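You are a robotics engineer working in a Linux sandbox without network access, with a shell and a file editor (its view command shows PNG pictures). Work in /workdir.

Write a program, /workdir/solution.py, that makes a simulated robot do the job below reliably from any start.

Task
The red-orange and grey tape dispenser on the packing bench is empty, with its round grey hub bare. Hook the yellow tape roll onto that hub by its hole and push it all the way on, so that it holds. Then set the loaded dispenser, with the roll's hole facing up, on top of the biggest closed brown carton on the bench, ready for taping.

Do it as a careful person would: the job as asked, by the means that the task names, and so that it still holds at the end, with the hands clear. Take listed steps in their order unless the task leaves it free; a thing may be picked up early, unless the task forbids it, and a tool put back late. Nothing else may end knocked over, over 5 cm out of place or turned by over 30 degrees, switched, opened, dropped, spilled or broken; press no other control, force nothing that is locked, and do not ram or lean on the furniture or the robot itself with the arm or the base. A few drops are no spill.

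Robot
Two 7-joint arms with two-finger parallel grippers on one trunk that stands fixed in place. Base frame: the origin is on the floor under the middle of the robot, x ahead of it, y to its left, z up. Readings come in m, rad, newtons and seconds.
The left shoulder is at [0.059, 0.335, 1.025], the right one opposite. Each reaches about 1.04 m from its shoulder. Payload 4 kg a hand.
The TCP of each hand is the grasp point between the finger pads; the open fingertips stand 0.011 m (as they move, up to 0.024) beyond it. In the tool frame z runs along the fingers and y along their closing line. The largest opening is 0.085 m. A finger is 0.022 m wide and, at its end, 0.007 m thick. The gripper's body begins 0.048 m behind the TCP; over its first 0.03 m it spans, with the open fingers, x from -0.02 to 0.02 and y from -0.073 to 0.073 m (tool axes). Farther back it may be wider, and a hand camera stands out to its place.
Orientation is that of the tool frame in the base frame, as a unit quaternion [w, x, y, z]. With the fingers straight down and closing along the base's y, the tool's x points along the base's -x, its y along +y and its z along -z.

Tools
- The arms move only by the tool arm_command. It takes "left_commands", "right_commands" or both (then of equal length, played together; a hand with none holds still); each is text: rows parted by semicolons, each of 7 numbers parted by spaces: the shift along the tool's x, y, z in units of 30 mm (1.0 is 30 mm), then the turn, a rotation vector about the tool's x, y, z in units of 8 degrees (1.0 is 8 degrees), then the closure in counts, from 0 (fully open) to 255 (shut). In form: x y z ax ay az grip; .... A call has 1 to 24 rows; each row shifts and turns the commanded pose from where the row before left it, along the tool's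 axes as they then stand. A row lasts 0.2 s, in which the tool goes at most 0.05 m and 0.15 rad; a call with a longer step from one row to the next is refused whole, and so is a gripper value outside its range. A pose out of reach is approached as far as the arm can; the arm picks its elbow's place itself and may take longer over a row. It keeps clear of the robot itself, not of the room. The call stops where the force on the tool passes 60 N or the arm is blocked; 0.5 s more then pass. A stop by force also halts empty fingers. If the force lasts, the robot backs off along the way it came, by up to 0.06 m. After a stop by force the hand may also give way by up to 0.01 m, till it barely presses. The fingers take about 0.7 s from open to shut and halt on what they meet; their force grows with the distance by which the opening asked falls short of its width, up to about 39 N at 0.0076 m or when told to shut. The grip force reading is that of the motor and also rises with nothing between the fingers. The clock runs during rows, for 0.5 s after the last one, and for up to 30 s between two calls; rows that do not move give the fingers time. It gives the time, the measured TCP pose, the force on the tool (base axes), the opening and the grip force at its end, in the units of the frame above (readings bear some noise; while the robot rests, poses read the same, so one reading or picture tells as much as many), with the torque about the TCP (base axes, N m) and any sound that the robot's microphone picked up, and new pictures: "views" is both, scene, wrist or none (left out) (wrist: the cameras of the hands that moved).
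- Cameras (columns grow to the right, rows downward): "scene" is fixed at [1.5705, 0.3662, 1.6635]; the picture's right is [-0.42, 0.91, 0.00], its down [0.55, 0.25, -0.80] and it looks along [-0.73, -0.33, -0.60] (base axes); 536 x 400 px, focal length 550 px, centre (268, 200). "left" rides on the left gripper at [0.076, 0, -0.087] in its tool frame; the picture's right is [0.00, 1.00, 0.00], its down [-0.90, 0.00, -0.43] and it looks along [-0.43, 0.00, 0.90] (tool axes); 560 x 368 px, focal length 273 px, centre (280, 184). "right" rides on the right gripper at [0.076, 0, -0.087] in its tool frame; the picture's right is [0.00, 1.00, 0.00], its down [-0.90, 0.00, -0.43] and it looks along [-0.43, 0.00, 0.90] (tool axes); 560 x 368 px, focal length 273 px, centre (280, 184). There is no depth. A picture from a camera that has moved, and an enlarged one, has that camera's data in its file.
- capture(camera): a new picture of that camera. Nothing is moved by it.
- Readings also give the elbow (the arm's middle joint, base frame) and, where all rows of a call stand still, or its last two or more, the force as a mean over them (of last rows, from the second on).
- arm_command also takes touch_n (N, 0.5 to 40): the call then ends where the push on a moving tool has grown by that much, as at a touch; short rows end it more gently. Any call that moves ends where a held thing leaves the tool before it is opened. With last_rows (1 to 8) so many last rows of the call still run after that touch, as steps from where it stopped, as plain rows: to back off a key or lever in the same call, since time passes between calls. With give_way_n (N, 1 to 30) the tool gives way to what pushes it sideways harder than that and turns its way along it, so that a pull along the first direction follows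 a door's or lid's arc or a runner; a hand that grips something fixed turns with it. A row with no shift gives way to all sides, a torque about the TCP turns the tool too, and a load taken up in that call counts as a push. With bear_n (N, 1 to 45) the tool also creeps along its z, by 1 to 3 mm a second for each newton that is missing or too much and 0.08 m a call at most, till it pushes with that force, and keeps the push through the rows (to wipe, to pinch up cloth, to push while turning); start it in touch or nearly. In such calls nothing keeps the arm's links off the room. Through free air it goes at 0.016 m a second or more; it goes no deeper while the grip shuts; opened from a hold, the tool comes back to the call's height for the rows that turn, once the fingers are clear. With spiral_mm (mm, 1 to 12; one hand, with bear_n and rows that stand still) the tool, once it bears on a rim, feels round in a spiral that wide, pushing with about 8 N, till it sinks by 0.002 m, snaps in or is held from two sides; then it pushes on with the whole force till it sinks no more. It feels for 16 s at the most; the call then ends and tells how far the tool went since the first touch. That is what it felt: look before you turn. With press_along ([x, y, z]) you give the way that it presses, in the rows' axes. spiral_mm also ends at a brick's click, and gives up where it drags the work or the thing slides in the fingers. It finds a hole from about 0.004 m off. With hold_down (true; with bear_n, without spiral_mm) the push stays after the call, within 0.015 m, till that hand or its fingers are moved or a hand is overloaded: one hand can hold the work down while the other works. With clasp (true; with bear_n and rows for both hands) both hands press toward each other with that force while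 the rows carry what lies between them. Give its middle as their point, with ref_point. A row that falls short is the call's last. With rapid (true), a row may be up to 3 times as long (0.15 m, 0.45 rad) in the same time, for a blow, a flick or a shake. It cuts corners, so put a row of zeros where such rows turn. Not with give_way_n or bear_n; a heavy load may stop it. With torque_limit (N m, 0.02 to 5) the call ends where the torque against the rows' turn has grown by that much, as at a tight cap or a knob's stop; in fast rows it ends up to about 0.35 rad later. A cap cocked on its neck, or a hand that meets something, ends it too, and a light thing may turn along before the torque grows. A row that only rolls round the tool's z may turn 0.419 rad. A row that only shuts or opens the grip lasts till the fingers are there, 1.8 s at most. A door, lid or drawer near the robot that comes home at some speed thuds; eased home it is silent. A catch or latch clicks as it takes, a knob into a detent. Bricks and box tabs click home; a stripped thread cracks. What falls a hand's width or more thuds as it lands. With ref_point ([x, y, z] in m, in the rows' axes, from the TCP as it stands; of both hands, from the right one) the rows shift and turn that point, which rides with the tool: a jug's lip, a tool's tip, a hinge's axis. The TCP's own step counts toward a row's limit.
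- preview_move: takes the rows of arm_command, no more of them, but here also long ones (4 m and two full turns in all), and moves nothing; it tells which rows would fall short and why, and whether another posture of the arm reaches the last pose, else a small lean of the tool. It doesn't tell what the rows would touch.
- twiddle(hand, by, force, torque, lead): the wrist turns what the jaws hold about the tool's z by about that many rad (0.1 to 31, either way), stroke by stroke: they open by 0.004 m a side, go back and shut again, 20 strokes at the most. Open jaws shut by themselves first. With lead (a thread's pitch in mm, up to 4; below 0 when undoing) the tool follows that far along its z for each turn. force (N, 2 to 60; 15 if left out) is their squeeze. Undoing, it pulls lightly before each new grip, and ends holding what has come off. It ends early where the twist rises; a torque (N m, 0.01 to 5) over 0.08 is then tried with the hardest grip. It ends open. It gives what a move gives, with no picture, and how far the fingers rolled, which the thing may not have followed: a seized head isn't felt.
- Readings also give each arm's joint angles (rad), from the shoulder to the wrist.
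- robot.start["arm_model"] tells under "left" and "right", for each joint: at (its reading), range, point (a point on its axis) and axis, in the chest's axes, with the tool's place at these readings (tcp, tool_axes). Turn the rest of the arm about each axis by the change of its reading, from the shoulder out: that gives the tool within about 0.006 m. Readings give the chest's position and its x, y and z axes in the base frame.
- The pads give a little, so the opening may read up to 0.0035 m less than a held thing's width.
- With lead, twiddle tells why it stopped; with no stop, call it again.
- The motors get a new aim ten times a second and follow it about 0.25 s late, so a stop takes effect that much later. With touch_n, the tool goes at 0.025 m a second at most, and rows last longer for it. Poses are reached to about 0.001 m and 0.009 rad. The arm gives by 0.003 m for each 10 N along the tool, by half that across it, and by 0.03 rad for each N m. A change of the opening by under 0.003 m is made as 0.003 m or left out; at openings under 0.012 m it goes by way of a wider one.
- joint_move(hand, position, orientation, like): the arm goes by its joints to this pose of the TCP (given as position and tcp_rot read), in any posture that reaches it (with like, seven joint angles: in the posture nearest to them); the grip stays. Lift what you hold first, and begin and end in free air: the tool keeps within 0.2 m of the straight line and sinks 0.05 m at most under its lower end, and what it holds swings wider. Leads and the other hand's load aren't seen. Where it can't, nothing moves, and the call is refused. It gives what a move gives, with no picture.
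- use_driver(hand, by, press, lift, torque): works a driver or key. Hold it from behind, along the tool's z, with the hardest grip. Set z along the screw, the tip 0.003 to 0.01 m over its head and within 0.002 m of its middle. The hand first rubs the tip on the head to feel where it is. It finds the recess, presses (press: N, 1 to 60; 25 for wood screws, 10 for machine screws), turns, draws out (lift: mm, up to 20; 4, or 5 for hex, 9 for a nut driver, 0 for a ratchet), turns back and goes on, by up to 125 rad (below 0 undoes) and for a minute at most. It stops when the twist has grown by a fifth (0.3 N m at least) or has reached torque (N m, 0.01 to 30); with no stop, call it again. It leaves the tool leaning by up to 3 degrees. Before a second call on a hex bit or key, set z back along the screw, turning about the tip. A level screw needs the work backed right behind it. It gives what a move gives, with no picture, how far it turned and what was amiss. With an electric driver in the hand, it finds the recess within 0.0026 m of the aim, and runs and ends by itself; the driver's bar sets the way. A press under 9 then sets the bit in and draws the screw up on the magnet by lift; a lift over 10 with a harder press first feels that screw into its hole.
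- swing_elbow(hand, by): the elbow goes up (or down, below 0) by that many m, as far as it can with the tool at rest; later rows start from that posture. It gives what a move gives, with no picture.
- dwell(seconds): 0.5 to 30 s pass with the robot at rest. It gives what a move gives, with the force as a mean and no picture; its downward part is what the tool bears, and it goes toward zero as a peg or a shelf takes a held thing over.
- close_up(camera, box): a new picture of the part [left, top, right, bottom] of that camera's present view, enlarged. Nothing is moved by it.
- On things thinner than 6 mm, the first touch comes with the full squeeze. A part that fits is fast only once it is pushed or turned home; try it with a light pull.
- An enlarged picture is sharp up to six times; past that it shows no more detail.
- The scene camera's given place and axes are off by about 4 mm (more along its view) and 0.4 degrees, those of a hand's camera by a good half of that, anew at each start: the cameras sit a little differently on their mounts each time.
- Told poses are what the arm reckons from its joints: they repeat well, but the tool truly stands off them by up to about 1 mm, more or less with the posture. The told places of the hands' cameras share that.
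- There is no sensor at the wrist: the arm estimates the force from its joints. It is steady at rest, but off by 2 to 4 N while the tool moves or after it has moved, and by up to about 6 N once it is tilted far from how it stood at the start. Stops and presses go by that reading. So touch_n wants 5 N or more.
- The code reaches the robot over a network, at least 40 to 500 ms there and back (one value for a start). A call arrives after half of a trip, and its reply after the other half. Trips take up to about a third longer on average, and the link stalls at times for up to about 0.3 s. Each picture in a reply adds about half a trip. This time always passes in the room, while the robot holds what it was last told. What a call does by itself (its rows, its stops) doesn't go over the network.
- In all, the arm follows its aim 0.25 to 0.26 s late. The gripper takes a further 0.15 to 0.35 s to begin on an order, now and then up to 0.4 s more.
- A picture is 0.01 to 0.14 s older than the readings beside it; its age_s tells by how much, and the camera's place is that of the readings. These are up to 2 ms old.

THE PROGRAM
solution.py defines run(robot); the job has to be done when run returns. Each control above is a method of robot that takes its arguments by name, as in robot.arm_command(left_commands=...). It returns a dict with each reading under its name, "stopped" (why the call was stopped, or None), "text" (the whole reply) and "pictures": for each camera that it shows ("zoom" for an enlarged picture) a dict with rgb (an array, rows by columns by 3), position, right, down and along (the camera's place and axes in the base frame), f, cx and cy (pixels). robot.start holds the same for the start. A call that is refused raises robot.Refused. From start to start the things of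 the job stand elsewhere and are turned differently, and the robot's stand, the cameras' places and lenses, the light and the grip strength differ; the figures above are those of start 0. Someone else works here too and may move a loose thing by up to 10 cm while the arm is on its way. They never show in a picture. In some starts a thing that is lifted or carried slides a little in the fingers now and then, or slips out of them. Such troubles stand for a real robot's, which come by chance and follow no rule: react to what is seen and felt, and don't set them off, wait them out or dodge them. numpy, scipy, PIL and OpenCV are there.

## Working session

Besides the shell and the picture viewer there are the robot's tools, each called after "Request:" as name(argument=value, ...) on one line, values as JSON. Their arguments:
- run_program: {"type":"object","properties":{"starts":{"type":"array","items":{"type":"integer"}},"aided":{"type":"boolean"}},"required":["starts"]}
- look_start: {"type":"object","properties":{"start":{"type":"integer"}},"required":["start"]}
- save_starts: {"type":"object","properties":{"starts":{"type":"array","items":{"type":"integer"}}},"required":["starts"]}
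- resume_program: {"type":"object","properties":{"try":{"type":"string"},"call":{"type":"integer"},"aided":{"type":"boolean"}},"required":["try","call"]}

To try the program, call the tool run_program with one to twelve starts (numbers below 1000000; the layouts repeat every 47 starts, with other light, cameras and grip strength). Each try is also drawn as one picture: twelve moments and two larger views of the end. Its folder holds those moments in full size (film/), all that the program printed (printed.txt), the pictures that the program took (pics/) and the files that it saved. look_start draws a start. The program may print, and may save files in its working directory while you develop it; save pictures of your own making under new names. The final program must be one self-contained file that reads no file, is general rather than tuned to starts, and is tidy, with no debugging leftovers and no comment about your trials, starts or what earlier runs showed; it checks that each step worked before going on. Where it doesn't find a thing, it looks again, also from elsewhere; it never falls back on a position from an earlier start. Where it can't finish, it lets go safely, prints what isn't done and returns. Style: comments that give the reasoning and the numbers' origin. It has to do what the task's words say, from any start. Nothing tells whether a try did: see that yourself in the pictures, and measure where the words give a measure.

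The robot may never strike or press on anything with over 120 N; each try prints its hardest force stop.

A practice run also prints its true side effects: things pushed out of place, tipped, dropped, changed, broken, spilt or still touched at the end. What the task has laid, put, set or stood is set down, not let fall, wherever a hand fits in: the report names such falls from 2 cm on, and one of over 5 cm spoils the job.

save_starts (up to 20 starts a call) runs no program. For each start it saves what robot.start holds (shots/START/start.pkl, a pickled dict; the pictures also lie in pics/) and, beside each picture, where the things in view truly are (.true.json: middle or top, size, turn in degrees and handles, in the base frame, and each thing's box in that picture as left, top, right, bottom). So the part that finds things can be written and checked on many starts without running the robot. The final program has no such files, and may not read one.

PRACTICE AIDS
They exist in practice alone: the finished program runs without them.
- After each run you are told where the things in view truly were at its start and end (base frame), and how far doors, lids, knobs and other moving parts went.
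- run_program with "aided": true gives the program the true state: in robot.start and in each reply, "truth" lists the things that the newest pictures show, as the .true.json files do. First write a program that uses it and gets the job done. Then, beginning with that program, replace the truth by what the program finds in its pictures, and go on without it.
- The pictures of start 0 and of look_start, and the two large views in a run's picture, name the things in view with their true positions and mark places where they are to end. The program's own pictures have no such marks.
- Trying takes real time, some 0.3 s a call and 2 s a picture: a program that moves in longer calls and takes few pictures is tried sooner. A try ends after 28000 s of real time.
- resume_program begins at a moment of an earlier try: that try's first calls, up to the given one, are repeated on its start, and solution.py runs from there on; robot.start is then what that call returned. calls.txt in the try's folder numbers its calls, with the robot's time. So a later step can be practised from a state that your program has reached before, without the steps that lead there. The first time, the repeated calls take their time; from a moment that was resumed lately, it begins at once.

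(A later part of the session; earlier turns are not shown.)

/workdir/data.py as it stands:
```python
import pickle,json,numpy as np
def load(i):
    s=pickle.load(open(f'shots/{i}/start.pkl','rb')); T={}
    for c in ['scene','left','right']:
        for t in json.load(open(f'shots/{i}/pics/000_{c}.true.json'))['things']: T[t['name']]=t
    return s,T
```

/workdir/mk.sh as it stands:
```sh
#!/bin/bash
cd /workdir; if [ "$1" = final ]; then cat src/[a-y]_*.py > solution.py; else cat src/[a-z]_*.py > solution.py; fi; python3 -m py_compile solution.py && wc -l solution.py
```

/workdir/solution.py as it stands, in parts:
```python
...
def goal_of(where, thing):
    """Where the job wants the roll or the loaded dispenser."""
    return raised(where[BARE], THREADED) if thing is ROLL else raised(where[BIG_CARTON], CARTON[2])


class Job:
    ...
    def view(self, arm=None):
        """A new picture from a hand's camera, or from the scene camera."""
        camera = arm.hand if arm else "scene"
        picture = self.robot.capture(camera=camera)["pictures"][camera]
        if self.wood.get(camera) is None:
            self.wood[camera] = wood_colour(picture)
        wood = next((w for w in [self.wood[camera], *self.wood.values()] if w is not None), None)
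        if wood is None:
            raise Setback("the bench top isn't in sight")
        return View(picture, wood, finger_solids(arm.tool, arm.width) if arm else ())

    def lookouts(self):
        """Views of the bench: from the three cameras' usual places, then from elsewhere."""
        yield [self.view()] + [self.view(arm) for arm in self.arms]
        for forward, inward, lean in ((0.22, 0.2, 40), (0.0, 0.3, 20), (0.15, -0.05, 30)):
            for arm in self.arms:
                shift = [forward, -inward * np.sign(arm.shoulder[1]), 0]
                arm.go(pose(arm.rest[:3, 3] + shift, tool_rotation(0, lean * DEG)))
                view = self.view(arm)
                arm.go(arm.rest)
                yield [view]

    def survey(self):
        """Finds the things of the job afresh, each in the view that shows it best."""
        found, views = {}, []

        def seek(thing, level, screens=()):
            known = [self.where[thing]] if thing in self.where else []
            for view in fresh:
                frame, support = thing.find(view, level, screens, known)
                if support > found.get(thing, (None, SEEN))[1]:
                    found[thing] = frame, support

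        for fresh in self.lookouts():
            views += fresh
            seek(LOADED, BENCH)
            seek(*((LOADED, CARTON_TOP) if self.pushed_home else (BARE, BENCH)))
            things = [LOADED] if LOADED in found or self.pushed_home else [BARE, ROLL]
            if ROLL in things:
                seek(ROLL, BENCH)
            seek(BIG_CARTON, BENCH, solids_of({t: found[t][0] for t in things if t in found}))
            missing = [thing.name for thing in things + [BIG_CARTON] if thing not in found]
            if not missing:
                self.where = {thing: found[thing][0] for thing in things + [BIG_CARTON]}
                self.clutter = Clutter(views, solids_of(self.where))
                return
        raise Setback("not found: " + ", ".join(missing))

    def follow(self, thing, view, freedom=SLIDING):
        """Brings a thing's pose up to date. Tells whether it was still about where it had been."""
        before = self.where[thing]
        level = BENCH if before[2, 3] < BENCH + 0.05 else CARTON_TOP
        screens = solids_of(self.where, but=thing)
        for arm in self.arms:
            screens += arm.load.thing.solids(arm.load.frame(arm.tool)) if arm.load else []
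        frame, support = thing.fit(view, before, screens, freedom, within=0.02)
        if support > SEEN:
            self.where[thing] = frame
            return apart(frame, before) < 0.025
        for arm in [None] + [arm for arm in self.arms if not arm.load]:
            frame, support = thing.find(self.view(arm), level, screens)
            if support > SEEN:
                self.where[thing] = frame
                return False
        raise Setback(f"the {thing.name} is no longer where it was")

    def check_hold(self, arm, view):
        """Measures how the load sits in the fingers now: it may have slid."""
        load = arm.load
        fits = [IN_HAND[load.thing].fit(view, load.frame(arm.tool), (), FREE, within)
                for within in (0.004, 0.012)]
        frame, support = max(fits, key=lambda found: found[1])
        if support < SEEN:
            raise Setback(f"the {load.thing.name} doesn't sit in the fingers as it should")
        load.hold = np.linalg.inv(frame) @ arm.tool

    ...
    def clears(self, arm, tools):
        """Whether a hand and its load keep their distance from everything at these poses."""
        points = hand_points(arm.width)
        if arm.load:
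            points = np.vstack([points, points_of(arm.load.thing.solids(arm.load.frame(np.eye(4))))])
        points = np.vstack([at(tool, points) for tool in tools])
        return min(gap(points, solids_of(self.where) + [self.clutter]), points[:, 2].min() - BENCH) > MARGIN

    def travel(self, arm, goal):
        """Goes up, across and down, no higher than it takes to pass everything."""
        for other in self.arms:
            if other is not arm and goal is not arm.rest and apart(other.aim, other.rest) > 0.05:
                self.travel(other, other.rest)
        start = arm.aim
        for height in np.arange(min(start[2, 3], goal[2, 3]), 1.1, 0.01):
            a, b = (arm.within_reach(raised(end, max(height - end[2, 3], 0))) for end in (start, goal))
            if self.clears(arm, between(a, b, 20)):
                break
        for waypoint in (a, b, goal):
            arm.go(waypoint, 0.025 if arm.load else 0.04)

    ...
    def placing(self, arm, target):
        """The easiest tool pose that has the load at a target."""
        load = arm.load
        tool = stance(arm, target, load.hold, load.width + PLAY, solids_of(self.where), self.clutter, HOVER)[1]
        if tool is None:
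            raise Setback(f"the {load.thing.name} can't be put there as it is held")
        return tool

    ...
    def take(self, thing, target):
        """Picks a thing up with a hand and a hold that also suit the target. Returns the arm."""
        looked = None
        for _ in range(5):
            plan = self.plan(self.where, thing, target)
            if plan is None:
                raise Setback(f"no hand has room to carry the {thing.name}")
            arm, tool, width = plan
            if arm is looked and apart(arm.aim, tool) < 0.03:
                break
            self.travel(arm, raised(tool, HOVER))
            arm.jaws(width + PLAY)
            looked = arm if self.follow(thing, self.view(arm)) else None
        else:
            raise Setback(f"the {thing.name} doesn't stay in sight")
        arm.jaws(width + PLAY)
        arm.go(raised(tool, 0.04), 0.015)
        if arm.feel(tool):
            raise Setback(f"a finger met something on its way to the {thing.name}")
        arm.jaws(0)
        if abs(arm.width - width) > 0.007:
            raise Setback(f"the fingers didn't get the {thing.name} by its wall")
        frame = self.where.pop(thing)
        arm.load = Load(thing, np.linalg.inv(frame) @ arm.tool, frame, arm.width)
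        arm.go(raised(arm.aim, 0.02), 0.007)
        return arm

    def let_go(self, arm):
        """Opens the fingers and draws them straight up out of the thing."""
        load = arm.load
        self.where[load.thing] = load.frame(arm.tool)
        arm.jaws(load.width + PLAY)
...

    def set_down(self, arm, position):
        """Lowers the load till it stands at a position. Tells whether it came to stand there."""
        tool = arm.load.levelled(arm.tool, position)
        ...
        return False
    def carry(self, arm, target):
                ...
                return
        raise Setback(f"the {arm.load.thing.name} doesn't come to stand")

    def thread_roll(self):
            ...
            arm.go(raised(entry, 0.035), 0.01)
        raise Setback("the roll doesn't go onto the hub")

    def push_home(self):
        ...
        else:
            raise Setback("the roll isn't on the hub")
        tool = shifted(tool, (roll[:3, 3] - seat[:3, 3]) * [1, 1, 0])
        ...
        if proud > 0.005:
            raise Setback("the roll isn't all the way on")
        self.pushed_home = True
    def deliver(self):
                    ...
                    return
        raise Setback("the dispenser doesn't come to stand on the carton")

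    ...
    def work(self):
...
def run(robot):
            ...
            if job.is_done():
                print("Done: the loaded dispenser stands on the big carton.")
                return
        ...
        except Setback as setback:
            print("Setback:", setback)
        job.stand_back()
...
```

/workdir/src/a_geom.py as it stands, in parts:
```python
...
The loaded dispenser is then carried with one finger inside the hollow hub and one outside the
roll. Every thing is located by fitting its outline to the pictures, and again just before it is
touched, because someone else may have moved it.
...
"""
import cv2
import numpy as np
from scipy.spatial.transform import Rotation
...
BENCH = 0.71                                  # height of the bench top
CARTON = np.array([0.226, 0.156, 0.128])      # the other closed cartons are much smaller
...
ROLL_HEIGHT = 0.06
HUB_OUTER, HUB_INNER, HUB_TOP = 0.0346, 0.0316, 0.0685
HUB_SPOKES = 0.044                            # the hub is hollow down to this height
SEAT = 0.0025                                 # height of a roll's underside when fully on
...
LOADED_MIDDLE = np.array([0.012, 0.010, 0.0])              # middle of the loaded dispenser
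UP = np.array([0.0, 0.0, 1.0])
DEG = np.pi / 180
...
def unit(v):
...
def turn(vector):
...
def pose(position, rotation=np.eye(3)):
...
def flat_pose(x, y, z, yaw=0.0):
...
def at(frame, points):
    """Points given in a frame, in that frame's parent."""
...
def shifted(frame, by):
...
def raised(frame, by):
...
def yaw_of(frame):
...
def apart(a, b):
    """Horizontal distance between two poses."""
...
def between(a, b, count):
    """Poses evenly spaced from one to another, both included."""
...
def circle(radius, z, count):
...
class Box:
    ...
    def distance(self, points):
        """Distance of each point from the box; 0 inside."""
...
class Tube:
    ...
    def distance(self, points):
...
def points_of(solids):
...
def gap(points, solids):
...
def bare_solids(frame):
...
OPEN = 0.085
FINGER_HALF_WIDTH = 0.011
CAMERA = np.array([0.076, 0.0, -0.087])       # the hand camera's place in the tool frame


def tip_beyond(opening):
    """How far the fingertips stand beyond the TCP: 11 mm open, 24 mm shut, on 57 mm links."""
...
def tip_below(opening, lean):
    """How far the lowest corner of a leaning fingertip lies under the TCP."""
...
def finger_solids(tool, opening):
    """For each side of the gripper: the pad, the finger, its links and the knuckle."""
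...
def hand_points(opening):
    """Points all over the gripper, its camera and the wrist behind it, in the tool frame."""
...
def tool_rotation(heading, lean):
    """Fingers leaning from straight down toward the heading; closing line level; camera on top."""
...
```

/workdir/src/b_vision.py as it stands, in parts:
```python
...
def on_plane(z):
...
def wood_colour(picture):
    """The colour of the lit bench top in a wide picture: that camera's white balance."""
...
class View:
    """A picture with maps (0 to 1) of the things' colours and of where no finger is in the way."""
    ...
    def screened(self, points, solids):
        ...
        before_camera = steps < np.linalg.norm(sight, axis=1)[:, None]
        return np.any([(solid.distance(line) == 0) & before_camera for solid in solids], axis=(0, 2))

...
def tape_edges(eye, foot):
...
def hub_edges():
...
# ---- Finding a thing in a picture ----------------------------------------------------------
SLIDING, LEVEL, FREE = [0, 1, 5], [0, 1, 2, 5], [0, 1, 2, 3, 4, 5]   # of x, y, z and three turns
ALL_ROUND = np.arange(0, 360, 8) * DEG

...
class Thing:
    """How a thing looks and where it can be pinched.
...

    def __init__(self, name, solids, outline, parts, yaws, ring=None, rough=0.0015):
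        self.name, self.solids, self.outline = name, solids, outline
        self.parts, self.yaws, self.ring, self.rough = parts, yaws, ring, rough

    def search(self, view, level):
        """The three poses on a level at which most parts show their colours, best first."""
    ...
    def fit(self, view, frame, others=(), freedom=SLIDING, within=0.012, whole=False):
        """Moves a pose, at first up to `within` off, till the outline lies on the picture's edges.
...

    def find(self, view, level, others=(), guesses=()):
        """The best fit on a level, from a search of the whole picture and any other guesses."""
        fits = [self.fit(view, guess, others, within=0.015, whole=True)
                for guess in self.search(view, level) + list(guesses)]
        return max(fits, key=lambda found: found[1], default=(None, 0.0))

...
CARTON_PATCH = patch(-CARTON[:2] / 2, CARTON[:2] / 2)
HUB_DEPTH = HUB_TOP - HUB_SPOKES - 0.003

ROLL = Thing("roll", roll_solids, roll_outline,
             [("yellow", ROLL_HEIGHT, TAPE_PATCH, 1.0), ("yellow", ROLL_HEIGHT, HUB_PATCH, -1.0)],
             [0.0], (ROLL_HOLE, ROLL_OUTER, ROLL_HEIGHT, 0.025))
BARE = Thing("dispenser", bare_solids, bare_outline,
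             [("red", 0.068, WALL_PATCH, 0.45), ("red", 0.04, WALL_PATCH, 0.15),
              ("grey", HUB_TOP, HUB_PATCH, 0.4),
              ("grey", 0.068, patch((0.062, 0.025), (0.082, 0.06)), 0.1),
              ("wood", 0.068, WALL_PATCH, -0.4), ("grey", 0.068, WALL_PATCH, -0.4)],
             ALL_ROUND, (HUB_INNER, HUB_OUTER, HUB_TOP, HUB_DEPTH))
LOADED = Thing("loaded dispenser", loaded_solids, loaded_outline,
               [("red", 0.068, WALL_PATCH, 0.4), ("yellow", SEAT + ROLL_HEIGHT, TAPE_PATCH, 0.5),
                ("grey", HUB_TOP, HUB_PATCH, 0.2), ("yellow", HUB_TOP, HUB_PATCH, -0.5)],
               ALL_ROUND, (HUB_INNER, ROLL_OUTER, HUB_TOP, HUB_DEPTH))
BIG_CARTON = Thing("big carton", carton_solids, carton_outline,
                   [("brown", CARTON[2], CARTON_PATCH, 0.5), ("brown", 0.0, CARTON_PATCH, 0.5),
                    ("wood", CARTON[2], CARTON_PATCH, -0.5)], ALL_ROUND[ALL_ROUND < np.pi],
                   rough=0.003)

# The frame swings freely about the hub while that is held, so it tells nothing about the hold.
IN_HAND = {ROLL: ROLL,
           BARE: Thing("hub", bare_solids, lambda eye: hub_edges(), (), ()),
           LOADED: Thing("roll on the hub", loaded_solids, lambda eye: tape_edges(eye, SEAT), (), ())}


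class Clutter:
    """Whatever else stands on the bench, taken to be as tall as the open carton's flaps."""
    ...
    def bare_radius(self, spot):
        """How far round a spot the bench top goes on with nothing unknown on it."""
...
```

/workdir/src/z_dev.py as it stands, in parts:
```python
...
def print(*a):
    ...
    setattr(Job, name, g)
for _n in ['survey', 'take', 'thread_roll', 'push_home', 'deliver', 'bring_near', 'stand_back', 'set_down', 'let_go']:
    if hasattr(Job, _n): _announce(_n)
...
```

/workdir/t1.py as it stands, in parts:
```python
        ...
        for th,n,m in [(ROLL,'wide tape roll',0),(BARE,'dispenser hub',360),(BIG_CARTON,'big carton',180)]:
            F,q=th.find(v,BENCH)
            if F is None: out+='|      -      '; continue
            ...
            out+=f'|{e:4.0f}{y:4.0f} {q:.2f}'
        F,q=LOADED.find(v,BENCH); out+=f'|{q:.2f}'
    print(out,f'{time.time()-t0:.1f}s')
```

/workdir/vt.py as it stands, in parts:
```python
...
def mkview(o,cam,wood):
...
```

```bash
cd /workdir && cp -r src src_v1 && cat > src/c_arm.py <<'EOF'
# ---- The arms ------------------------------------------------------------------------------
WRIST = 0.3095                # from the wrist's centre to the TCP, by robot.start["arm_model"]
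REACH = 0.72                  # shoulder to wrist: 0.735 with the elbow straight, less a reserve
ELBOW_UP = [0.0, 0.4, 0.0, 1.6, 0.0, 0.5, 0.0]    # leaves every joint far from its limits
TOUCH = 7.0                   # clear of the force reading's own error of up to 4 N


class Setback(Exception):
    """A step did not work. The job goes on from a fresh look at the bench."""


class Load:
    """What a hand holds: the thing, the tool's pose in its frame, and where it was taken from."""

    def __init__(self, thing, hold, origin, width):
        self.thing, self.hold, self.origin, self.width = thing, hold, origin, width

    def frame(self, tool):
        return tool @ np.linalg.inv(self.hold)

    def solids(self, tool):
        return self.thing.solids(self.frame(tool))

    def levelled(self, tool, position):
        """The tool pose that has the thing upright at a position, turned as it is at `tool`."""
        return flat_pose(*position, yaw_of(self.frame(tool))) @ self.hold


class Arm:
    def __init__(self, robot, hand):
        self.robot, self.hand = robot, hand
        side = 1 if hand == "left" else -1
        self.shoulder = np.array([0.059, 0.335 * side, 1.025])
        # Out of the other arm's way, with the camera on the middle of the bench.
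        self.rest = pose([0.57, 0.36 * side, 1.08], tool_rotation(-18 * DEG * side, 49 * DEG))
        self.opening, self.load, self.heard_snap = OPEN, None, False
        self.read(robot.start)
        self.aim = self.tool                  # rows count from the commanded pose

    def read(self, reply):
        w, x, y, z = reply[self.hand + "_tcp_rot"]
        rotation = Rotation.from_quat([x, y, z, w]).as_matrix()
        self.tool = pose(reply[self.hand + "_position"], rotation)
        self.width = reply[self.hand + "_width"]
        self.heard_snap |= any("heard" in line and ("snap" in line or "click" in line)
                               for line in reply["text"].splitlines())

    def stretch(self, tool):
        return np.linalg.norm(at(tool, -WRIST * UP) - self.shoulder)

    def within_reach(self, tool, thing=None):
        """A tool pose, drawn in toward the shoulder as far as the arm and its load require.

        The shoulder's motor stalls under the loaded dispenser about 0.92 m out at the height of
        the bench, and somewhat farther out where the arm stands higher.
        """
        out = (tool[:3, 3] - self.shoulder) * [1, 1, 0]
        excess = max(1.1 * (self.stretch(tool) - REACH), 0)
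        if thing is LOADED:
            excess = max(excess, np.linalg.norm(out) - 0.88 - 0.3 * (tool[2, 3] - BENCH))
        return shifted(tool, -unit(out) * excess)

    def heading_to(self, frame):
        return np.arctan2(frame[1, 3] - self.shoulder[1], frame[0, 3] - self.shoulder[0])

    def unfold(self):
        """Goes to the rest pose by the joints, which also gives the arm a good posture."""
        x, y, z, w = Rotation.from_matrix(self.rest[:3, :3]).as_quat().tolist()
        try:
            self.read(self.robot.joint_move(hand=self.hand, position=self.rest[:3, 3].tolist(),
                                            orientation=[w, x, y, z], like=ELBOW_UP))
            self.aim = self.tool
        except self.robot.Refused:
            self.go(self.rest)

    def play(self, rows, **options):
        """Plays rows of shifts and turns. Tells whether they ended at a touch that was awaited."""
        closure = int(round(255 * (1 - self.opening / OPEN)))
        for first in range(0, len(rows), 24):
            text = "; ".join(" ".join(f"{value:.4f}" for value in row) + f" {closure}"
                             for row in rows[first:first + 24])
            reply = self.robot.arm_command(**{self.hand + "_commands": text}, **options)
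            self.read(reply)
            stopped = reply["stopped"] or ""
            if stopped or "bear_n" in options or "out of reach" in reply["text"]:
                self.aim = self.tool
            if self.load and (self.width < self.load.width / 2 or "left the tool" in stopped):
                name, self.load = self.load.thing.name, None
                raise Setback(f"the {name} slipped out of the fingers")
            if stopped and options:
                return True
            if stopped:
                raise Setback(f"the {self.hand} arm {stopped}")
        return False

    def go(self, goal, step=0.04, **options):
        """Moves the tool in a straight line, by at most `step` and 0.12 rad in a row."""
        start, shift = self.aim[:3, :3], goal[:3, 3] - self.aim[:3, 3]
        twist = Rotation.from_matrix(start.T @ goal[:3, :3]).as_rotvec()
        length = max(np.linalg.norm(shift) / step, np.linalg.norm(twist) / 0.12)
        if length < 0.005:
            return False
        count, self.aim = int(np.ceil(length)), goal
        rows = [np.r_[shift @ start @ turn(twist * k / count) / 0.03, twist / (8 * DEG)] / count
                for k in range(count)]
        touched = self.play(rows, **options)
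        if not touched and np.linalg.norm(self.tool[:3, 3] - goal[:3, 3]) > 0.004:
            self.aim = self.tool              # more than the servo's 1 mm: the reckoning is off
        return touched

    def feel(self, goal, step=0.003):
        """Moves slowly and stops at a touch, so that the 0.25 s lag adds only a few newtons."""
        return self.go(goal, step, touch_n=TOUCH)

    def press_down(self, force):
        self.play(np.zeros((8, 6)), bear_n=force, press_along=(-self.tool[2, :3]).tolist())

    def jaws(self, opening):
        if opening != self.opening:
            self.opening, self.load = opening, None
            self.play(np.zeros((1, 6)))


# ---- Choosing how to stand -----------------------------------------------------------------
# The hand leans away from the robot: that carries it farther than the arm reaches with the fingers
# straight down. Past 55 degrees its body would meet the roll.
LEANS = np.arange(20, 56, 5) * DEG
PLAY = 0.022                  # jaws wider than the wall: 11 mm a side covers any error of sight


def pinches(thing):
    """The ways to pinch a thing's ring wall: the tool's pose in its frame, and the width."""
    inner, outer, top, room = thing.ring
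    for lean in LEANS:
        depth = min(room, 0.030 * np.cos(lean))               # 30 mm of the 37 mm long pad
        span = 2 * FINGER_HALF_WIDTH * np.cos(lean) + depth * np.tan(lean)   # of pad under the rim
        width = outer - np.sqrt(inner ** 2 - (span / 2) ** 2)  # the inner pad is a chord
        back = tip_beyond(width) * np.sin(lean) - depth * np.tan(lean) / 2   # centres that chord
        for side in (-1, 1):
            tcp = [-back, side * (outer - width / 2), top - depth + tip_below(width, lean)]
            yield pose(tcp, tool_rotation(0, lean)), width


def pushes():
    """The ways to set both open fingertips on the roll's face, one on each side of the hole."""
    for lean in LEANS:
        back = tip_beyond(OPEN) * np.sin(lean) - FINGER_HALF_WIDTH * np.cos(lean)
        yield pose([-back, 0, ROLL_HEIGHT + tip_below(OPEN, lean)], tool_rotation(0, lean))


def stance(arm, frame, hold, opening, solids, clutter, thing=None, leeway=0.0):
    """The easiest turn of a hold about a frame's axis, as (effort, tool pose).

    The hand has to clear the solids, and the arm to reach there and HOVER above it, or to within
    `leeway` of that. Each term of the effort is 1 where it begins to be awkward; an impossible
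    stance has infinite effort.
    """
    points, best = hand_points(opening), (np.inf, None)
    solids = [solid for solid in solids                       # rings on the axis are to be touched
              if isinstance(solid, Box) or apart(solid.frame, frame) > 0.02]
    for yaw in ALL_ROUND:
        tool = frame @ flat_pose(0, 0, 0, yaw) @ hold
        heading = np.arctan2(tool[0, 1], -tool[1, 1])         # square to the closing line
        swing = np.angle(np.exp(1j * (heading - arm.heading_to(frame))))
        lean = np.arccos(np.clip(-tool[2, 2], -1, 1))
        stretch = max(arm.stretch(tool), arm.stretch(raised(tool, HOVER)))
        if abs(swing) > 60 * DEG or stretch > REACH + leeway or abs(tool[2, 1]) > 0.5:
            continue
        effort = ((swing / (35 * DEG)) ** 2 + ((lean - 25 * DEG) / (20 * DEG)) ** 2
                  + (max(stretch - 0.66, 0) / 0.045) ** 2
                  + (apart(arm.within_reach(tool, thing), tool) / 0.015) ** 2)
        if effort < best[0]:
            placed = at(tool, points)
            room = min(gap(placed, solids), placed[:, 2].min() - BENCH)
            effort += (max(0.022 - room, 0) / 0.008) ** 2 + 4 * (gap(placed, [clutter]) < 0.01)
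            if room > 0.005 and effort < best[0]:
                best = effort, tool
    return best


EOF
cat > src/d_job.py <<'EOF'
# ---- The job -------------------------------------------------------------------------------
SEEN = 0.5                    # right fits have a support of 0.55 to 0.95, wrong ones under 0.45
MARGIN = 0.018                # kept between a moving hand or load and everything else
THREADED = HUB_TOP + 0.025 - ROLL_HEIGHT      # a held roll's height when a finger meets the hub
CARTON_TOP = BENCH + CARTON[2]
OFF_MIDDLE = 0.025            # the carton's top is 78 mm wide to each side, the roll 58 mm
# The roll's hole clears the hub by 3.6 mm a side. Where it lands on the rim all the same, it is
# aimed afresh, and from the third time on a little to each side of where the hub is seen.
NUDGES = np.array([[0, 0, 0], [0, 0, 0], [0, 1, 0], [0, -1, 0], [1, 0, 0], [-1, 0, 0]]) * 0.0025

Way = collections.namedtuple("Way", "effort arm hold width tool")


def solids_of(where, but=None):
    return [solid for thing, frame in where.items() if thing is not but
            for solid in thing.solids(frame)]


def most_agreed(sightings):
    """Of the (pose, support) that several views gave, the one that the views bear out best."""
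    def votes(sighting):
        return sighting[1] + sum(support for frame, support in sightings
                                 if apart(frame, sighting[0]) < 0.04)

    return max((s for s in sightings if s[1] > SEEN), key=votes, default=(None,))[0]


class Job:
    def __init__(self, robot):
        self.robot = robot
        self.arms = [Arm(robot, "left"), Arm(robot, "right")]
        self.wood = {camera: wood_colour(picture)
                     for camera, picture in robot.start["pictures"].items()}
        self.where = {}                       # the poses of the things that no hand holds
        self.clutter = None
        self.pushed_home = self.set_on_carton = False

    # -- Seeing --
    def view(self, arm=None):
        """A new picture from a hand's camera, or from the scene camera."""
        camera = arm.hand if arm else "scene"
        picture = self.robot.capture(camera=camera)["pictures"][camera]
        if self.wood.get(camera) is None:
            self.wood[camera] = wood_colour(picture)
        wood = next((w for w in [self.wood[camera], *self.wood.values()] if w is not None), None)
        if wood is None:
            raise Setback("the bench top isn't in sight")
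        return View(picture, wood, finger_solids(arm.tool, arm.width) if arm else ())

    def lookouts(self):
        """Views of the bench: from the three cameras' usual places, then from elsewhere."""
        yield [self.view()] + [self.view(arm) for arm in self.arms]
        for forward, inward, lean in ((0.22, 0.2, 40), (0.0, 0.3, 20), (0.15, -0.05, 30)):
            for arm in self.arms:
                shift = [forward, -inward * np.sign(arm.shoulder[1]), 0]
                arm.go(pose(arm.rest[:3, 3] + shift, tool_rotation(0, lean * DEG)))
                view = self.view(arm)
                arm.go(arm.rest)
                yield [view]

    def survey(self):
        """Finds the things of the job afresh, and the clutter round them."""
        sightings, found, views = collections.defaultdict(list), {}, []

        def seek(thing, levels, screens=()):
            known = [self.where[thing]] if thing in self.where else []
            sightings[thing] += [thing.find(view, levels, screens, known) for view in fresh]
            frame = most_agreed([s for s in sightings[thing] if s[0] is not None])
            if frame is not None:
                found[thing] = frame

        for fresh in self.lookouts():
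            views += fresh
            seek(LOADED, [BENCH, CARTON_TOP] if self.pushed_home else [BENCH])
            things = [LOADED] if LOADED in found or self.pushed_home else [BARE, ROLL]
            for thing in set(things) - {LOADED}:
                seek(thing, [BENCH])
            seek(BIG_CARTON, [BENCH], solids_of({t: found[t] for t in things if t in found}))
            missing = [thing.name for thing in things + [BIG_CARTON] if thing not in found]
            if not missing:
                self.where = {thing: found[thing] for thing in things + [BIG_CARTON]}
                self.clutter = Clutter(views, solids_of(self.where))
                return
        raise Setback("not found: " + ", ".join(missing))

    def follow(self, thing, view, freedom=SLIDING):
        """Brings a thing's pose up to date. Tells whether it was still about where it had been."""
        before = self.where[thing]
        screens = solids_of(self.where, but=thing)
        screens += [solid for arm in self.arms if arm.load for solid in arm.load.solids(arm.tool)]
        frame, support = thing.fit(view, before, screens, freedom, within=0.02)
        if support > SEEN:
            self.where[thing] = frame
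            return apart(frame, before) < 0.025
        level = BENCH if before[2, 3] < BENCH + 0.05 else CARTON_TOP
        for arm in [None] + [arm for arm in self.arms if not arm.load]:
            frame, support = thing.find(self.view(arm), [level], screens)
            if support > SEEN and apart(frame, before) < 0.15:    # moved by 10 cm at the most
                self.where[thing] = frame
                return False
        raise Setback(f"the {thing.name} is no longer where it was")

    def check_hold(self, arm, view):
        """Measures how the load sits in the fingers now: it may have slid."""
        load = arm.load
        fits = [IN_HAND[load.thing].fit(view, load.frame(arm.tool), (), FREE, within)
                for within in (0.004, 0.012)]
        frame, support = max(fits, key=lambda found: found[1])
        if support < SEEN:
            raise Setback(f"the {load.thing.name} doesn't sit in the fingers as it should")
        load.hold = np.linalg.inv(frame) @ arm.tool

    # -- Planning --
    def ways(self, thing):
        return [Way(0, arm, hold, width, None)
                for arm in self.arms for hold, width in pinches(thing)]

    def goal(self, thing):
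        """Where the job wants the roll or the loaded dispenser."""
        if thing is ROLL:
            return raised(self.where[BARE], THREADED)
        return raised(self.where[BIG_CARTON], CARTON[2])

    def placing(self, way, thing, target):
        """The easiest stance that has a thing at a target, as (effort, tool pose)."""
        leeway = OFF_MIDDLE if target[2, 3] > BENCH + 0.1 else 0.0
        effort, tool = stance(way.arm, target, way.hold, way.width + PLAY,
                              solids_of(self.where, but=thing), self.clutter, thing, leeway)
        if tool is None or apart(way.arm.within_reach(tool, thing), tool) > leeway + 1e-6:
            return np.inf, None
        return effort, tool

    def plan(self, thing, origin, target, ways):
        """The easiest of these ways to carry a thing from one pose to another; None if none."""
        others, best = solids_of(self.where, but=thing), Way(np.inf, *[None] * 4)
        for way in ways:
            effort, tool = stance(way.arm, origin, way.hold, way.width + PLAY,
                                  others + thing.solids(origin), self.clutter, thing)
            if effort < best.effort:
                # What is too heavy to lift that far out is first drawn in along the bench.
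                draw = (way.arm.within_reach(tool, thing) - tool)[:3, 3]
                if draw.any() and gap(points_of(thing.solids(origin)) + draw, others) < 0.01:
                    continue
                effort += self.placing(way, thing, target)[0]
                if effort < best.effort:
                    best = way._replace(effort=effort, tool=tool)
        return best if best.arm else None

    def meeting_place(self, thing, target):
        """A bare spot to which one hand can bring a thing, and from which the other can go on."""
        origin, others, ways = self.where[thing], solids_of(self.where, but=thing), self.ways(thing)
        spots = on_plane(BENCH)[::7, ::7].reshape(-1, 3)
        # Both arms work at ease round (0.70, 0): 0.72 m from either shoulder.
        for spot in spots[np.argsort(np.linalg.norm(spots[:, :2] - [0.70, 0.0], axis=1))][:150]:
            place = pose(spot, origin[:3, :3])
            if (self.clutter.bare_radius(spot) > thing.sweep - 0.02
                    and gap(spot[None], others) > thing.sweep + MARGIN
                    and self.plan(thing, origin, place, ways)
                    and self.plan(thing, place, target, ways)):
                return place
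        raise Setback(f"no hand has the room or the reach to carry the {thing.name}")

    # -- Moving --
    def clears(self, arm, tools):
        """Whether a hand and its load keep their distance from everything at these poses."""
        points = hand_points(arm.width)
        if arm.load:
            thing, frame = arm.load.thing, arm.load.frame(np.eye(4))
            rings = [circle(radius, 0, 36) for radius in np.arange(thing.sweep, 0, -0.02)]
            points = np.vstack([points, at(frame, np.vstack(rings))])
        points = np.vstack([at(tool, points) for tool in tools])
        room = gap(points, solids_of(self.where) + [self.clutter])
        return min(room, points[:, 2].min() - BENCH) > MARGIN

    def travel(self, arm, goal):
        """Goes up, across and down, no higher than it takes to pass everything."""
        for other in self.arms:
            if other is not arm and goal is not arm.rest and apart(other.aim, other.rest) > 0.05:
                self.travel(other, other.rest)
        start, thing = arm.aim, arm.load.thing if arm.load else None
        for height in np.arange(min(start[2, 3], goal[2, 3], 1.1), 1.11, 0.01):
            a, b = (arm.within_reach(raised(end, max(height - end[2, 3], 0)), thing)
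                    for end in (start, goal))
            if self.clears(arm, between(a, b, 20)):
                break
        for waypoint in (a, b, goal):
            arm.go(waypoint, 0.025 if arm.load else 0.04)

    def over(self, arm, target):
        """The easiest tool pose that has the hand's load at a target."""
        load = arm.load
        tool = self.placing(Way(0, arm, load.hold, load.width, None), load.thing, target)[1]
        if tool is None:
            raise Setback(f"the {load.thing.name} can't be put there as it is held")
        return tool

    # -- Picking up and putting down --
    def take(self, thing, target):
        """Picks a thing up with a hand and a hold that also suit the target. Returns the arm."""
        for _ in range(4):
            way = self.plan(thing, self.where[thing], target, self.ways(thing))
            if way is None:
                raise Setback(f"no hand has the room or the reach to carry the {thing.name}")
            arm = way.arm
            self.travel(arm, raised(way.tool, HOVER))
            arm.jaws(way.width + PLAY)
            if self.follow(thing, self.view(arm)):
                way = self.plan(thing, self.where[thing], target, [way])
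                if way and apart(way.tool, arm.aim) < 0.04:
                    break
        else:
            raise Setback(f"the {thing.name} doesn't stay in sight")
        arm.go(raised(way.tool, 0.04), 0.015)
        if arm.feel(way.tool, 0.004):
            raise Setback(f"a finger met something on its way to the {thing.name}")
        arm.jaws(0)
        if abs(arm.width - way.width) > 0.007:                # the pads give by up to 3.5 mm
            raise Setback(f"the fingers didn't get the {thing.name} by its wall")
        frame = self.where.pop(thing)
        arm.load = Load(thing, np.linalg.inv(frame) @ arm.tool, frame, arm.width)
        arm.go(arm.within_reach(raised(arm.aim, 0.02), thing), 0.007)
        return arm

    def fetch(self, thing):
        """Picks a thing up for its goal; where no one hand reaches both, they take turns."""
        target = self.goal(thing)
        if self.plan(thing, self.where[thing], target, self.ways(thing)) is None:
            place = self.meeting_place(thing, target)
            self.carry(self.take(thing, place), place)
        return self.take(thing, target)

    def let_go(self, arm):
        """Opens the fingers and draws them straight up out of the thing."""
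        load = arm.load
        self.where[load.thing] = load.frame(arm.tool)
        arm.jaws(load.width + PLAY)
        arm.go(raised(arm.aim, HOVER), 0.015)

    def set_down(self, arm, position):
        """Lowers the load till it stands at a position. Tells whether it came to stand there."""
        tool = arm.load.levelled(arm.tool, position)
        arm.go(raised(tool, 0.02), 0.01)
        # A touch more than 9 mm from the right height is a touch of something else.
        if arm.feel(raised(tool, -0.015)) and abs(arm.tool[2, 3] - tool[2, 3]) < 0.009:
            self.let_go(arm)
            return True
        arm.go(raised(tool, 0.03), 0.01)
        return False

    def carry(self, arm, target):
        """Sets a hand's load down at a pose on the bench, or back where it was."""
        tool = arm.within_reach(self.over(arm, target), arm.load.thing)
        self.travel(arm, raised(tool, 0.025))
        for _ in range(3):
            self.check_hold(arm, self.view(arm))
            if self.set_down(arm, target[:3, 3]):
                return
        raise Setback(f"the {arm.load.thing.name} doesn't come to stand")

    # -- The three steps --
    def sight_hub(self, arm):
        """Measures the held roll and the hub in one picture, so that the camera's error cancels.

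        Over the hub the roll would hide it, so the hand stands 0.13 m to the side, which brings
        the hub out beside the fingers. Tells whether the dispenser was still where it had been.
        """
        tool = self.over(arm, self.goal(ROLL))
        aside = unit((arm.load.frame(tool)[:3, 3] - tool[:3, 3]) * [1, 1, 0])
        beside = shifted(tool, 0.13 * aside - 0.04 * unit(tool[:3, 2] * [1, 1, 0]) + 0.07 * UP)
        while not self.clears(arm, [arm.within_reach(beside)]):
            beside = raised(beside, 0.01)
        self.travel(arm, arm.within_reach(beside))
        view = self.view(arm)
        self.check_hold(arm, view)
        if not self.follow(BARE, view, LEVEL):
            return False
        hub, support = HUB.fit(view, self.where[BARE], arm.load.solids(arm.tool), SHIFTING, 0.003)
        if support > SEEN:
            self.where[BARE] = hub
        return True

    def thread_roll(self):
        """Hooks the roll onto the hub, as far as the finger in its hole lets it go."""
        arm = self.fetch(ROLL)
        for nudge in NUDGES:
            if not any(self.sight_hub(arm) for _ in range(3)):
                break
            rim = at(self.where[BARE], HUB_TOP * UP) + nudge
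            self.travel(arm, arm.load.levelled(arm.tool, rim + 0.035 * UP))
            self.check_hold(arm, self.view(arm))
            entry = arm.load.levelled(arm.tool, rim)
            arm.go(raised(entry, 0.012), 0.01)
            # On the hub the roll sinks 35 mm before the finger meets the rim; beside it, not at all.
            if arm.feel(raised(entry, -0.05)) and entry[2, 3] - arm.tool[2, 3] > 0.015:
                arm.go(raised(arm.aim, 0.003))
                self.let_go(arm)
                del self.where[ROLL]
                hub = self.where.pop(BARE)
                self.where[LOADED] = raised(hub, BENCH - hub[2, 3])
                return
            arm.go(raised(entry, 0.035), 0.01)
        raise Setback("the roll doesn't go onto the hub")

    def push_home(self):
        """Pushes the roll down with both fingertips, harder and harder till it snaps in."""
        for _ in range(3):
            seat, solids = raised(self.where[LOADED], SEAT), solids_of(self.where)
            ways = [(*stance(arm, seat, hold, OPEN, solids, self.clutter), arm)
                    for arm in self.arms for hold in pushes()]
            _, tool, arm = min(ways, key=lambda way: way[0])
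            if tool is None:
                raise Setback("no hand has the room to push the roll on")
            self.travel(arm, raised(tool, HOVER))
            arm.jaws(OPEN)
            view = self.view(arm)
            roll, support = ROLL.fit(view, seat, bare_solids(self.where[LOADED]), LEVEL, 0.02)
            if support > SEEN and apart(roll, seat) < 0.02:
                break
            self.follow(LOADED, view)
        else:
            raise Setback("the roll isn't on the hub")
        tool = shifted(tool, (roll[:3, 3] - seat[:3, 3]) * [1, 1, 0])
        arm.go(raised(tool, roll[2, 3] - seat[2, 3] + 0.015), 0.015)
        arm.feel(raised(tool, -0.01))
        for force in (15, 25, 35, 45):                        # push fits take up to 45 N
            if any(hand.heard_snap for hand in self.arms):
                break
            arm.press_down(force)
        proud = arm.tool[2, 3] - tool[2, 3]
        arm.go(raised(arm.aim, HOVER), 0.015)
        if proud > 0.005:
            raise Setback("the roll isn't all the way on")
        self.pushed_home = True

    def sight_carton(self, arm):
        """Measures the carton under the held dispenser. Tells whether it was still there.

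        Only the scene camera sees it now. That camera errs by up to 2 cm, but alike for the roll
        just above the carton, whose place the hand knows.
        """
        view, held = self.view(), arm.load.frame(arm.tool)
        fingers = finger_solids(arm.tool, arm.width)
        seen, support = IN_HAND[LOADED].fit(view, held, fingers, SHIFTING[:2], within=0.025)
        error = (seen - held)[:3, 3] * (support > SEEN)
        before = self.where[BIG_CARTON]
        self.follow(BIG_CARTON, view)
        self.where[BIG_CARTON] = shifted(self.where[BIG_CARTON], -error)
        return apart(self.where[BIG_CARTON], before) < 0.03

    def deliver(self):
        """Sets the loaded dispenser on the middle of the carton, or as near it as the arm can."""
        def spot():
            tool = self.over(arm, self.goal(LOADED))
            return arm.within_reach(shifted(tool, -arm.load.frame(tool)[:3, :3] @ LOADED_MIDDLE),
                                    LOADED)

        arm = self.fetch(LOADED)
        for _ in range(5):
            self.travel(arm, raised(spot(), 0.025))
            self.check_hold(arm, self.view(arm))
            if self.sight_carton(arm):
                x, y, _ = arm.load.frame(spot())[:3, 3]
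                if self.set_down(arm, [x, y, CARTON_TOP]):
                    self.set_on_carton = True
                    return
        raise Setback("the dispenser doesn't come to stand on the carton")

    # -- The whole --
    def left_to_do(self):
        """The steps that are not yet done, going by the last survey."""
        steps = [] if self.pushed_home else [self.push_home]
        if LOADED not in self.where:
            return [self.thread_roll, self.push_home, self.deliver]
        off = at(self.where[LOADED], LOADED_MIDDLE) - self.goal(LOADED)[:3, 3]
        # Two cameras may differ by 2 cm, on top of what the arm's reach may have cost.
        self.set_on_carton &= np.linalg.norm(off) < OFF_MIDDLE + 0.03
        return steps + ([] if self.set_on_carton else [self.deliver])

    def unload(self, arm):
        """Puts a hand's load back, or failing that down on whatever is under it."""
        try:
            self.carry(arm, arm.load.origin)
        except Setback:
            if arm.load:
                arm.feel(raised(arm.aim, BENCH - 0.01 - arm.load.frame(arm.aim)[2, 3]))
                self.let_go(arm)

    def stand_back(self, arm):
        """Empties a hand and takes it straight up, then out of the way."""
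        if arm.load:
            self.unload(arm)
        if apart(arm.aim, arm.rest) > 0.01:
            if arm.opening == 0:
                arm.jaws(min(arm.width + PLAY, OPEN))
            arm.go(arm.within_reach(raised(arm.aim, max(0.93 - arm.aim[2, 3], 0))), 0.02)
            self.travel(arm, arm.rest)
        arm.jaws(OPEN)


def run(robot):
    """Looks, does what is left to do, and looks again, till the job is seen to be done."""
    def attempt(action, *arguments):
        try:
            action(*arguments)
            return True
        except (Setback, robot.Refused) as setback:
            print("Setback:", setback)
            return False

    job = Job(robot)
    steps = [job.thread_roll, job.push_home, job.deliver]
    for arm in job.arms:
        attempt(arm.unfold)
    for rounds_left in reversed(range(8)):
        if attempt(job.survey):
            steps = job.left_to_do()
            if not steps:
                print("Done: the loaded dispenser stands on the big carton.")
                return
            if rounds_left:
                all(attempt(step) for step in steps)
        for arm in job.arms:
            any(attempt(job.stand_back, arm) for _ in range(3))
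    print("Not done, or not seen to be done:", ", ".join(TASKS[step.__name__] for step in steps))


TASKS = {"thread_roll": "hook the roll onto the hub", "push_home": "push it all the way on",
         "deliver": "set the dispenser on the big carton"}
EOF
python3 - <<'EOF'
s=open('/workdir/src/a_geom.py').read()
s=s.replace('import cv2\n','import collections\n\nimport cv2\n')
s=s.replace('''CAMERA = np.array([0.076, 0.0, -0.087])       # the hand camera's place in the tool frame
''','''CAMERA = np.array([0.076, 0.0, -0.087])       # the hand camera's place in the tool frame
HOVER = 0.06                  # this far over its goal, a hand clears the thing and sees all of it
''')
open('/workdir/src/a_geom.py','w').write(s)
s=open('/workdir/src/b_vision.py').read()
s=s.replace('''SLIDING, LEVEL, FREE = [0, 1, 5], [0, 1, 2, 5], [0, 1, 2, 3, 4, 5]   # of x, y, z and three turns
''','''# What a fit may change, of x, y, z and the three turns.
SHIFTING, SLIDING, LEVEL, FREE = [0, 1, 2], [0, 1, 5], [0, 1, 2, 5], [0, 1, 2, 3, 4, 5]
''')
s=s.replace('''    def __init__(self, name, solids, outline, parts, yaws, ring=None, rough=0.0015):
        self.name, self.solids, self.outline = name, solids, outline
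        self.parts, self.yaws, self.ring, self.rough = parts, yaws, ring, rough
''','''    def __init__(self, name, solids, outline, parts=(), yaws=(), ring=None, rough=0.0015):
        self.name, self.solids, self.outline = name, solids, outline
        self.parts, self.yaws, self.ring, self.rough = parts, yaws, ring, rough
        # The radius that it takes up when it swings about its axis.
        self.sweep = np.linalg.norm(points_of(solids(np.eye(4)))[:, :2], axis=1).max()
''')
s=s.replace('''    def find(self, view, level, others=(), guesses=()):
        """The best fit on a level, from a search of the whole picture and any other guesses."""
        fits = [self.fit(view, guess, others, within=0.015, whole=True)
                for guess in self.search(view, level) + list(guesses)]
''','''    def find(self, view, levels, others=(), guesses=()):
        """The best fit on these levels, from a search of the whole picture and other guesses."""
        guesses = [guess for level in levels for guess in self.search(view, level)] + list(guesses)
        fits = [self.fit(view, guess, others, within=0.015, whole=True) for guess in guesses]
''')
s=s.replace('''             ALL_ROUND, (HUB_INNER, HUB_OUTER, HUB_TOP, HUB_DEPTH))
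LOADED''','''             ALL_ROUND)
LOADED''')
s=s.replace('HUB_DEPTH = HUB_TOP - HUB_SPOKES - 0.003','HUB_DEPTH = HUB_TOP - HUB_SPOKES - 0.004      # keeps a fingertip in the hub off its spokes')
s=s.replace('''# The frame swings freely about the hub while that is held, so it tells nothing about the hold.
IN_HAND = {ROLL: ROLL,
           BARE: Thing("hub", bare_solids, lambda eye: hub_edges(), (), ()),
           LOADED: Thing("roll on the hub", loaded_solids, lambda eye: tape_edges(eye, SEAT), (), ())}
''','''HUB = Thing("hub", bare_solids, lambda eye: hub_edges())
# The frame swings freely about the hub while that is held, so it tells nothing about the hold.
IN_HAND = {ROLL: ROLL,
           LOADED: Thing("roll on the hub", loaded_solids, lambda eye: tape_edges(eye, SEAT))}
''')
s=s.replace('''        return np.any([(solid.distance(line) == 0) & before_camera for solid in solids], axis=(0, 2))''','''        inside = [(solid.distance(line) == 0) & before_camera for solid in solids]
        return np.any(inside, axis=(0, 2))''')
open('/workdir/src/b_vision.py','w').write(s)
s=open('/workdir/src/z_dev.py').read()
s=s.replace("'bring_near', ","'meeting_place', 'unload', ")
open('/workdir/src/z_dev.py','w').write(s)
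EOF
sed -i 's/th.find(v,BENCH)/th.find(v,[BENCH])/; s/LOADED.find(v,BENCH)/LOADED.find(v,[BENCH])/' t1.py; ./mk.sh; cat t3.py
```

```text
1223 solution.py
exec(open('vt.py').read())
class R: pass
ims=[]
for i in range(int(sys.argv[1]),47,2):
    s,T=load(i); r=R(); r.start=s; j=Job(r); t0=time.time()
    V=[mkview(s,c,j.wood[c]) for c in ['scene','left','right']]
    roll=max((ROLL.find(v,BENCH) for v in V),key=lambda f:f[1])[0]
    j.where={ROLL:roll,BARE:flat_pose(*T['dispenser hub']['centre'][:2],BENCH,T['tape dispenser']['yaw']*DEG),BIG_CARTON:flat_pose(*T['big carton']['centre'][:2],BENCH,T['big carton']['yaw']*DEG)}
    j.clutter=Clutter(V,solids_of(j.where)); t0=time.time()
    out=f'{i:2d} hub {j.where[BARE][:2,3].round(2)} carton {j.where[BIG_CARTON][:2,3].round(2)}'
    for w,th in [(j.where,ROLL),({LOADED:j.where[BARE],BIG_CARTON:j.where[BIG_CARTON]},LOADED)]:
        p=j.plan(w,th,goal_of(w,th))
        if p is None: out+=' | NONE'; continue
        arm,tool,width=p; hold=np.linalg.inv(w[th])@tool
        e1,_=stance(arm,w[th],hold,width+PLAY,solids_of(w),j.clutter,0.06+(0.13 if th is LOADED else 0.03))
        e2,t2=stance(arm,goal_of(w,th),hold,width+PLAY,solids_of(w,th),j.clutter,HOVER)
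        sw=lambda t,f: wrap((np.arctan2(t[0,1],-t[1,1])-arm.heading_to(f))/DEG)
        out+=f' | {arm.hand:5s} lean {np.arccos(-tool[2,2])/DEG:.0f} sw {sw(tool,w[th]):4.0f} {sw(t2,goal_of(w,th)):4.0f} e {e1:4.1f} {e2:4.1f}'
    print(out,f'{time.time()-t0:.1f}s')
    im=np.dstack([j.clutter.to_clutter==0,j.clutter.to_bench_edge>0,np.any([x.distance(on_plane(BENCH+0.01))==0 for x in solids_of(j.where)],0)]).astype(np.uint8)*255
    cv2.imwrite(f'v/cl{i:02d}.png',im[::-1,::-1,::-1])
```

```bash
cd /workdir && cat > t3.py <<'EOF'
exec(open('vt.py').read())
class R: pass
for i in range(int(sys.argv[1]),47,2):
    s,T=load(i); r=R(); r.start=s; j=Job(r); t0=time.time()
    V=[mkview(s,c,j.wood[c]) for c in ['scene','left','right']]
    roll=max((ROLL.find(v,[BENCH]) for v in V),key=lambda f:f[1])[0]
    j.where={ROLL:roll,BARE:flat_pose(*T['dispenser hub']['centre'][:2],BENCH,T['tape dispenser']['yaw']*DEG),BIG_CARTON:flat_pose(*T['big carton']['centre'][:2],BENCH,T['big carton']['yaw']*DEG)}
    j.clutter=Clutter(V,solids_of(j.where)); t0=time.time()
    out=f'{i:2d} h{j.where[BARE][:2,3].round(2)} c{j.where[BIG_CARTON][:2,3].round(2)}'
    for w,th in [(j.where,ROLL),({LOADED:j.where[BARE],BIG_CARTON:j.where[BIG_CARTON]},LOADED)]:
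        j.where=w; g=j.goal(th)
        p=j.plan(th,w[th],g,j.ways(th))
        if p is None:
            try: out+=f' | meet {j.meeting_place(th,g)[:2,3].round(2)}'
            except Setback: out+=' | NONE'
            continue
        e2,t2=j.placing(p,th,g)
        d=lambda t: apart(p.arm.within_reach(t,th),t)*1000
        out+=f' | {p.arm.hand[0]} l{np.arccos(-p.tool[2,2])/DEG:.0f} e{p.effort:.1f}'+(f' draw {d(p.tool):.0f}' if d(p.tool) else '')+(f' off {d(t2):.0f}' if d(t2) else '')
    print(out,f'{time.time()-t0:.0f}s')
EOF
(python3 t3.py 0 > v/t3a.txt & python3 t3.py 1 > v/t3b.txt; wait); cat v/t3a.txt v/t3b.txt | sort -n
```

```text
 0 h[0.86 0.07] c[ 0.84 -0.16] | l l35 e0.5 | r l40 e1.7 1s
 1 h[ 0.92 -0.  ] c[ 0.68 -0.18] | l l45 e2.8 | r l45 e3.1 draw 6 1s
 2 h[0.64 0.07] c[ 0.83 -0.19] | l l25 e0.0 | r l30 e0.1 1s
 3 h[ 0.81 -0.02] c[ 0.74 -0.29] | l l30 e0.3 | r l30 e0.1 1s
 4 h[0.92 0.09] c[ 0.64 -0.2 ] | l l40 e1.7 | l l40 e1.6 1s
 5 h[0.84 0.06] c[ 0.83 -0.27] | l l30 e0.3 | r l35 e1.2 1s
 6 h[ 0.62 -0.06] c[ 0.83 -0.28] | l l25 e0.0 | r l25 e0.1 1s
 7 h[0.64 0.07] c[ 0.92 -0.13] | l l25 e0.0 | r l40 e2.0 1s
 8 h[0.63 0.19] c[ 0.96 -0.17] | l l25 e0.0 | r l45 e3.1 1s
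 9 h[ 0.59 -0.13] c[ 0.96 -0.18] | l l25 e0.0 | r l45 e3.0 1s
10 h[ 0.6  -0.01] c[ 0.7  -0.24] | l l25 e0.0 | r l25 e0.0 1s
11 h[0.84 0.1 ] c[ 0.81 -0.13] | l l30 e0.1 | l l40 e2.0 0s
12 h[ 0.59 -0.08] c[ 0.91 -0.26] | l l25 e0.0 | r l35 e1.1 1s
13 h[0.76 0.06] c[ 0.87 -0.28] | l l25 e0.0 | r l30 e0.5 1s
14 h[ 0.8  -0.03] c[ 0.88 -0.26] | l l30 e0.2 | r l35 e0.6 1s
15 h[0.64 0.15] c[ 0.96 -0.1 ] | l l25 e0.0 | r l45 e3.8 1s
16 h[0.76 0.05] c[ 0.67 -0.25] | l l25 e0.0 | r l25 e0.0 1s
17 h[0.66 0.12] c[ 0.91 -0.24] | l l25 e0.0 | r l40 e1.3 1s
18 h[0.82 0.03] c[ 0.89 -0.29] | l l30 e0.2 | r l35 e0.7 1s
19 h[0.91 0.01] c[ 0.6  -0.04] | l l40 e2.2 | l l40 e2.1 1s
20 h[0.6  0.12] c[ 0.76 -0.23] | l l25 e0.0 | r l25 e0.0 1s
21 h[0.62 0.08] c[ 0.9  -0.26] | l l25 e0.0 | r l35 e1.0 1s
22 h[0.88 0.1 ] c[ 0.78 -0.16] | l l35 e0.6 | l l40 e1.6 1s
23 h[0.7 0.1] c[ 0.84 -0.26] | l l25 e0.1 | r l30 e0.1 1s
24 h[ 0.6  -0.06] c[ 0.7 -0.3] | l l25 e0.0 | r l25 e0.0 1s
25 h[0.69 0.11] c[ 0.69 -0.19] | l l25 e0.0 | r l25 e0.0 1s
26 h[0.76 0.11] c[ 1.   -0.13] | l l25 e1.1 | r l50 e5.7 off 6 1s
27 h[ 0.64 -0.14] c[ 0.94 -0.17] | l l25 e0.0 | r l45 e2.6 1s
28 h[0.89 0.18] c[ 0.94 -0.15] | l l35 e0.5 | r l55 e19.9 draw 55 1s
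29 h[0.89 0.04] c[ 0.84 -0.27] | l l40 e1.4 | r l40 e2.3 1s
30 h[ 0.83 -0.12] c[ 0.72 -0.32] | r l30 e0.3 | r l25 e0.1 1s
31 h[ 0.64 -0.07] c[ 0.64 -0.31] | l l25 e0.0 | r l25 e0.0 1s
32 h[0.9  0.05] c[ 0.82 -0.23] | l l40 e1.4 | r l45 e2.9 draw 5 1s
33 h[0.87 0.13] c[ 0.76 -0.26] | l l30 e0.3 | l l45 e3.0 1s
34 h[0.91 0.04] c[ 0.98 -0.24] | l l40 e2.0 | r l50 e4.8 draw 7 1s
35 h[0.59 0.12] c[ 0.79 -0.15] | l l25 e0.0 | r l25 e0.0 1s
36 h[0.67 0.01] c[ 0.74 -0.27] | l l25 e0.0 | r l25 e0.0 1s
37 h[ 0.72 -0.  ] c[ 0.97 -0.11] | l l25 e0.0 | r l45 e4.4 1s
38 h[0.72 0.04] c[ 1.  -0.2] | l l25 e0.0 | r l50 e4.8 1s
39 h[0.74 0.13] c[ 0.72 -0.19] | l l25 e0.0 | r l30 e0.2 1s
40 h[ 0.61 -0.09] c[ 0.8  -0.33] | l l25 e0.0 | r l25 e0.0 1s
41 h[0.85 0.01] c[ 0.86 -0.21] | l l35 e0.7 | r l40 e3.3 1s
42 h[0.86 0.18] c[ 0.88 -0.17] | l l30 e0.1 | l l50 e6.5 off 10 1s
43 h[ 0.8  -0.05] c[ 0.69 -0.26] | l l30 e0.4 | r l25 e0.1 1s
44 h[0.93 0.12] c[ 0.81 -0.31] | l l40 e1.8 | l l55 e11.7 draw 3 off 24 1s
45 h[0.7  0.03] c[ 0.93 -0.24] | l l25 e0.0 | r l40 e1.6 1s
46 h[0.74 0.05] c[ 0.77 -0.2 ] | l l25 e0.0 | r l25 e0.0 1s
```

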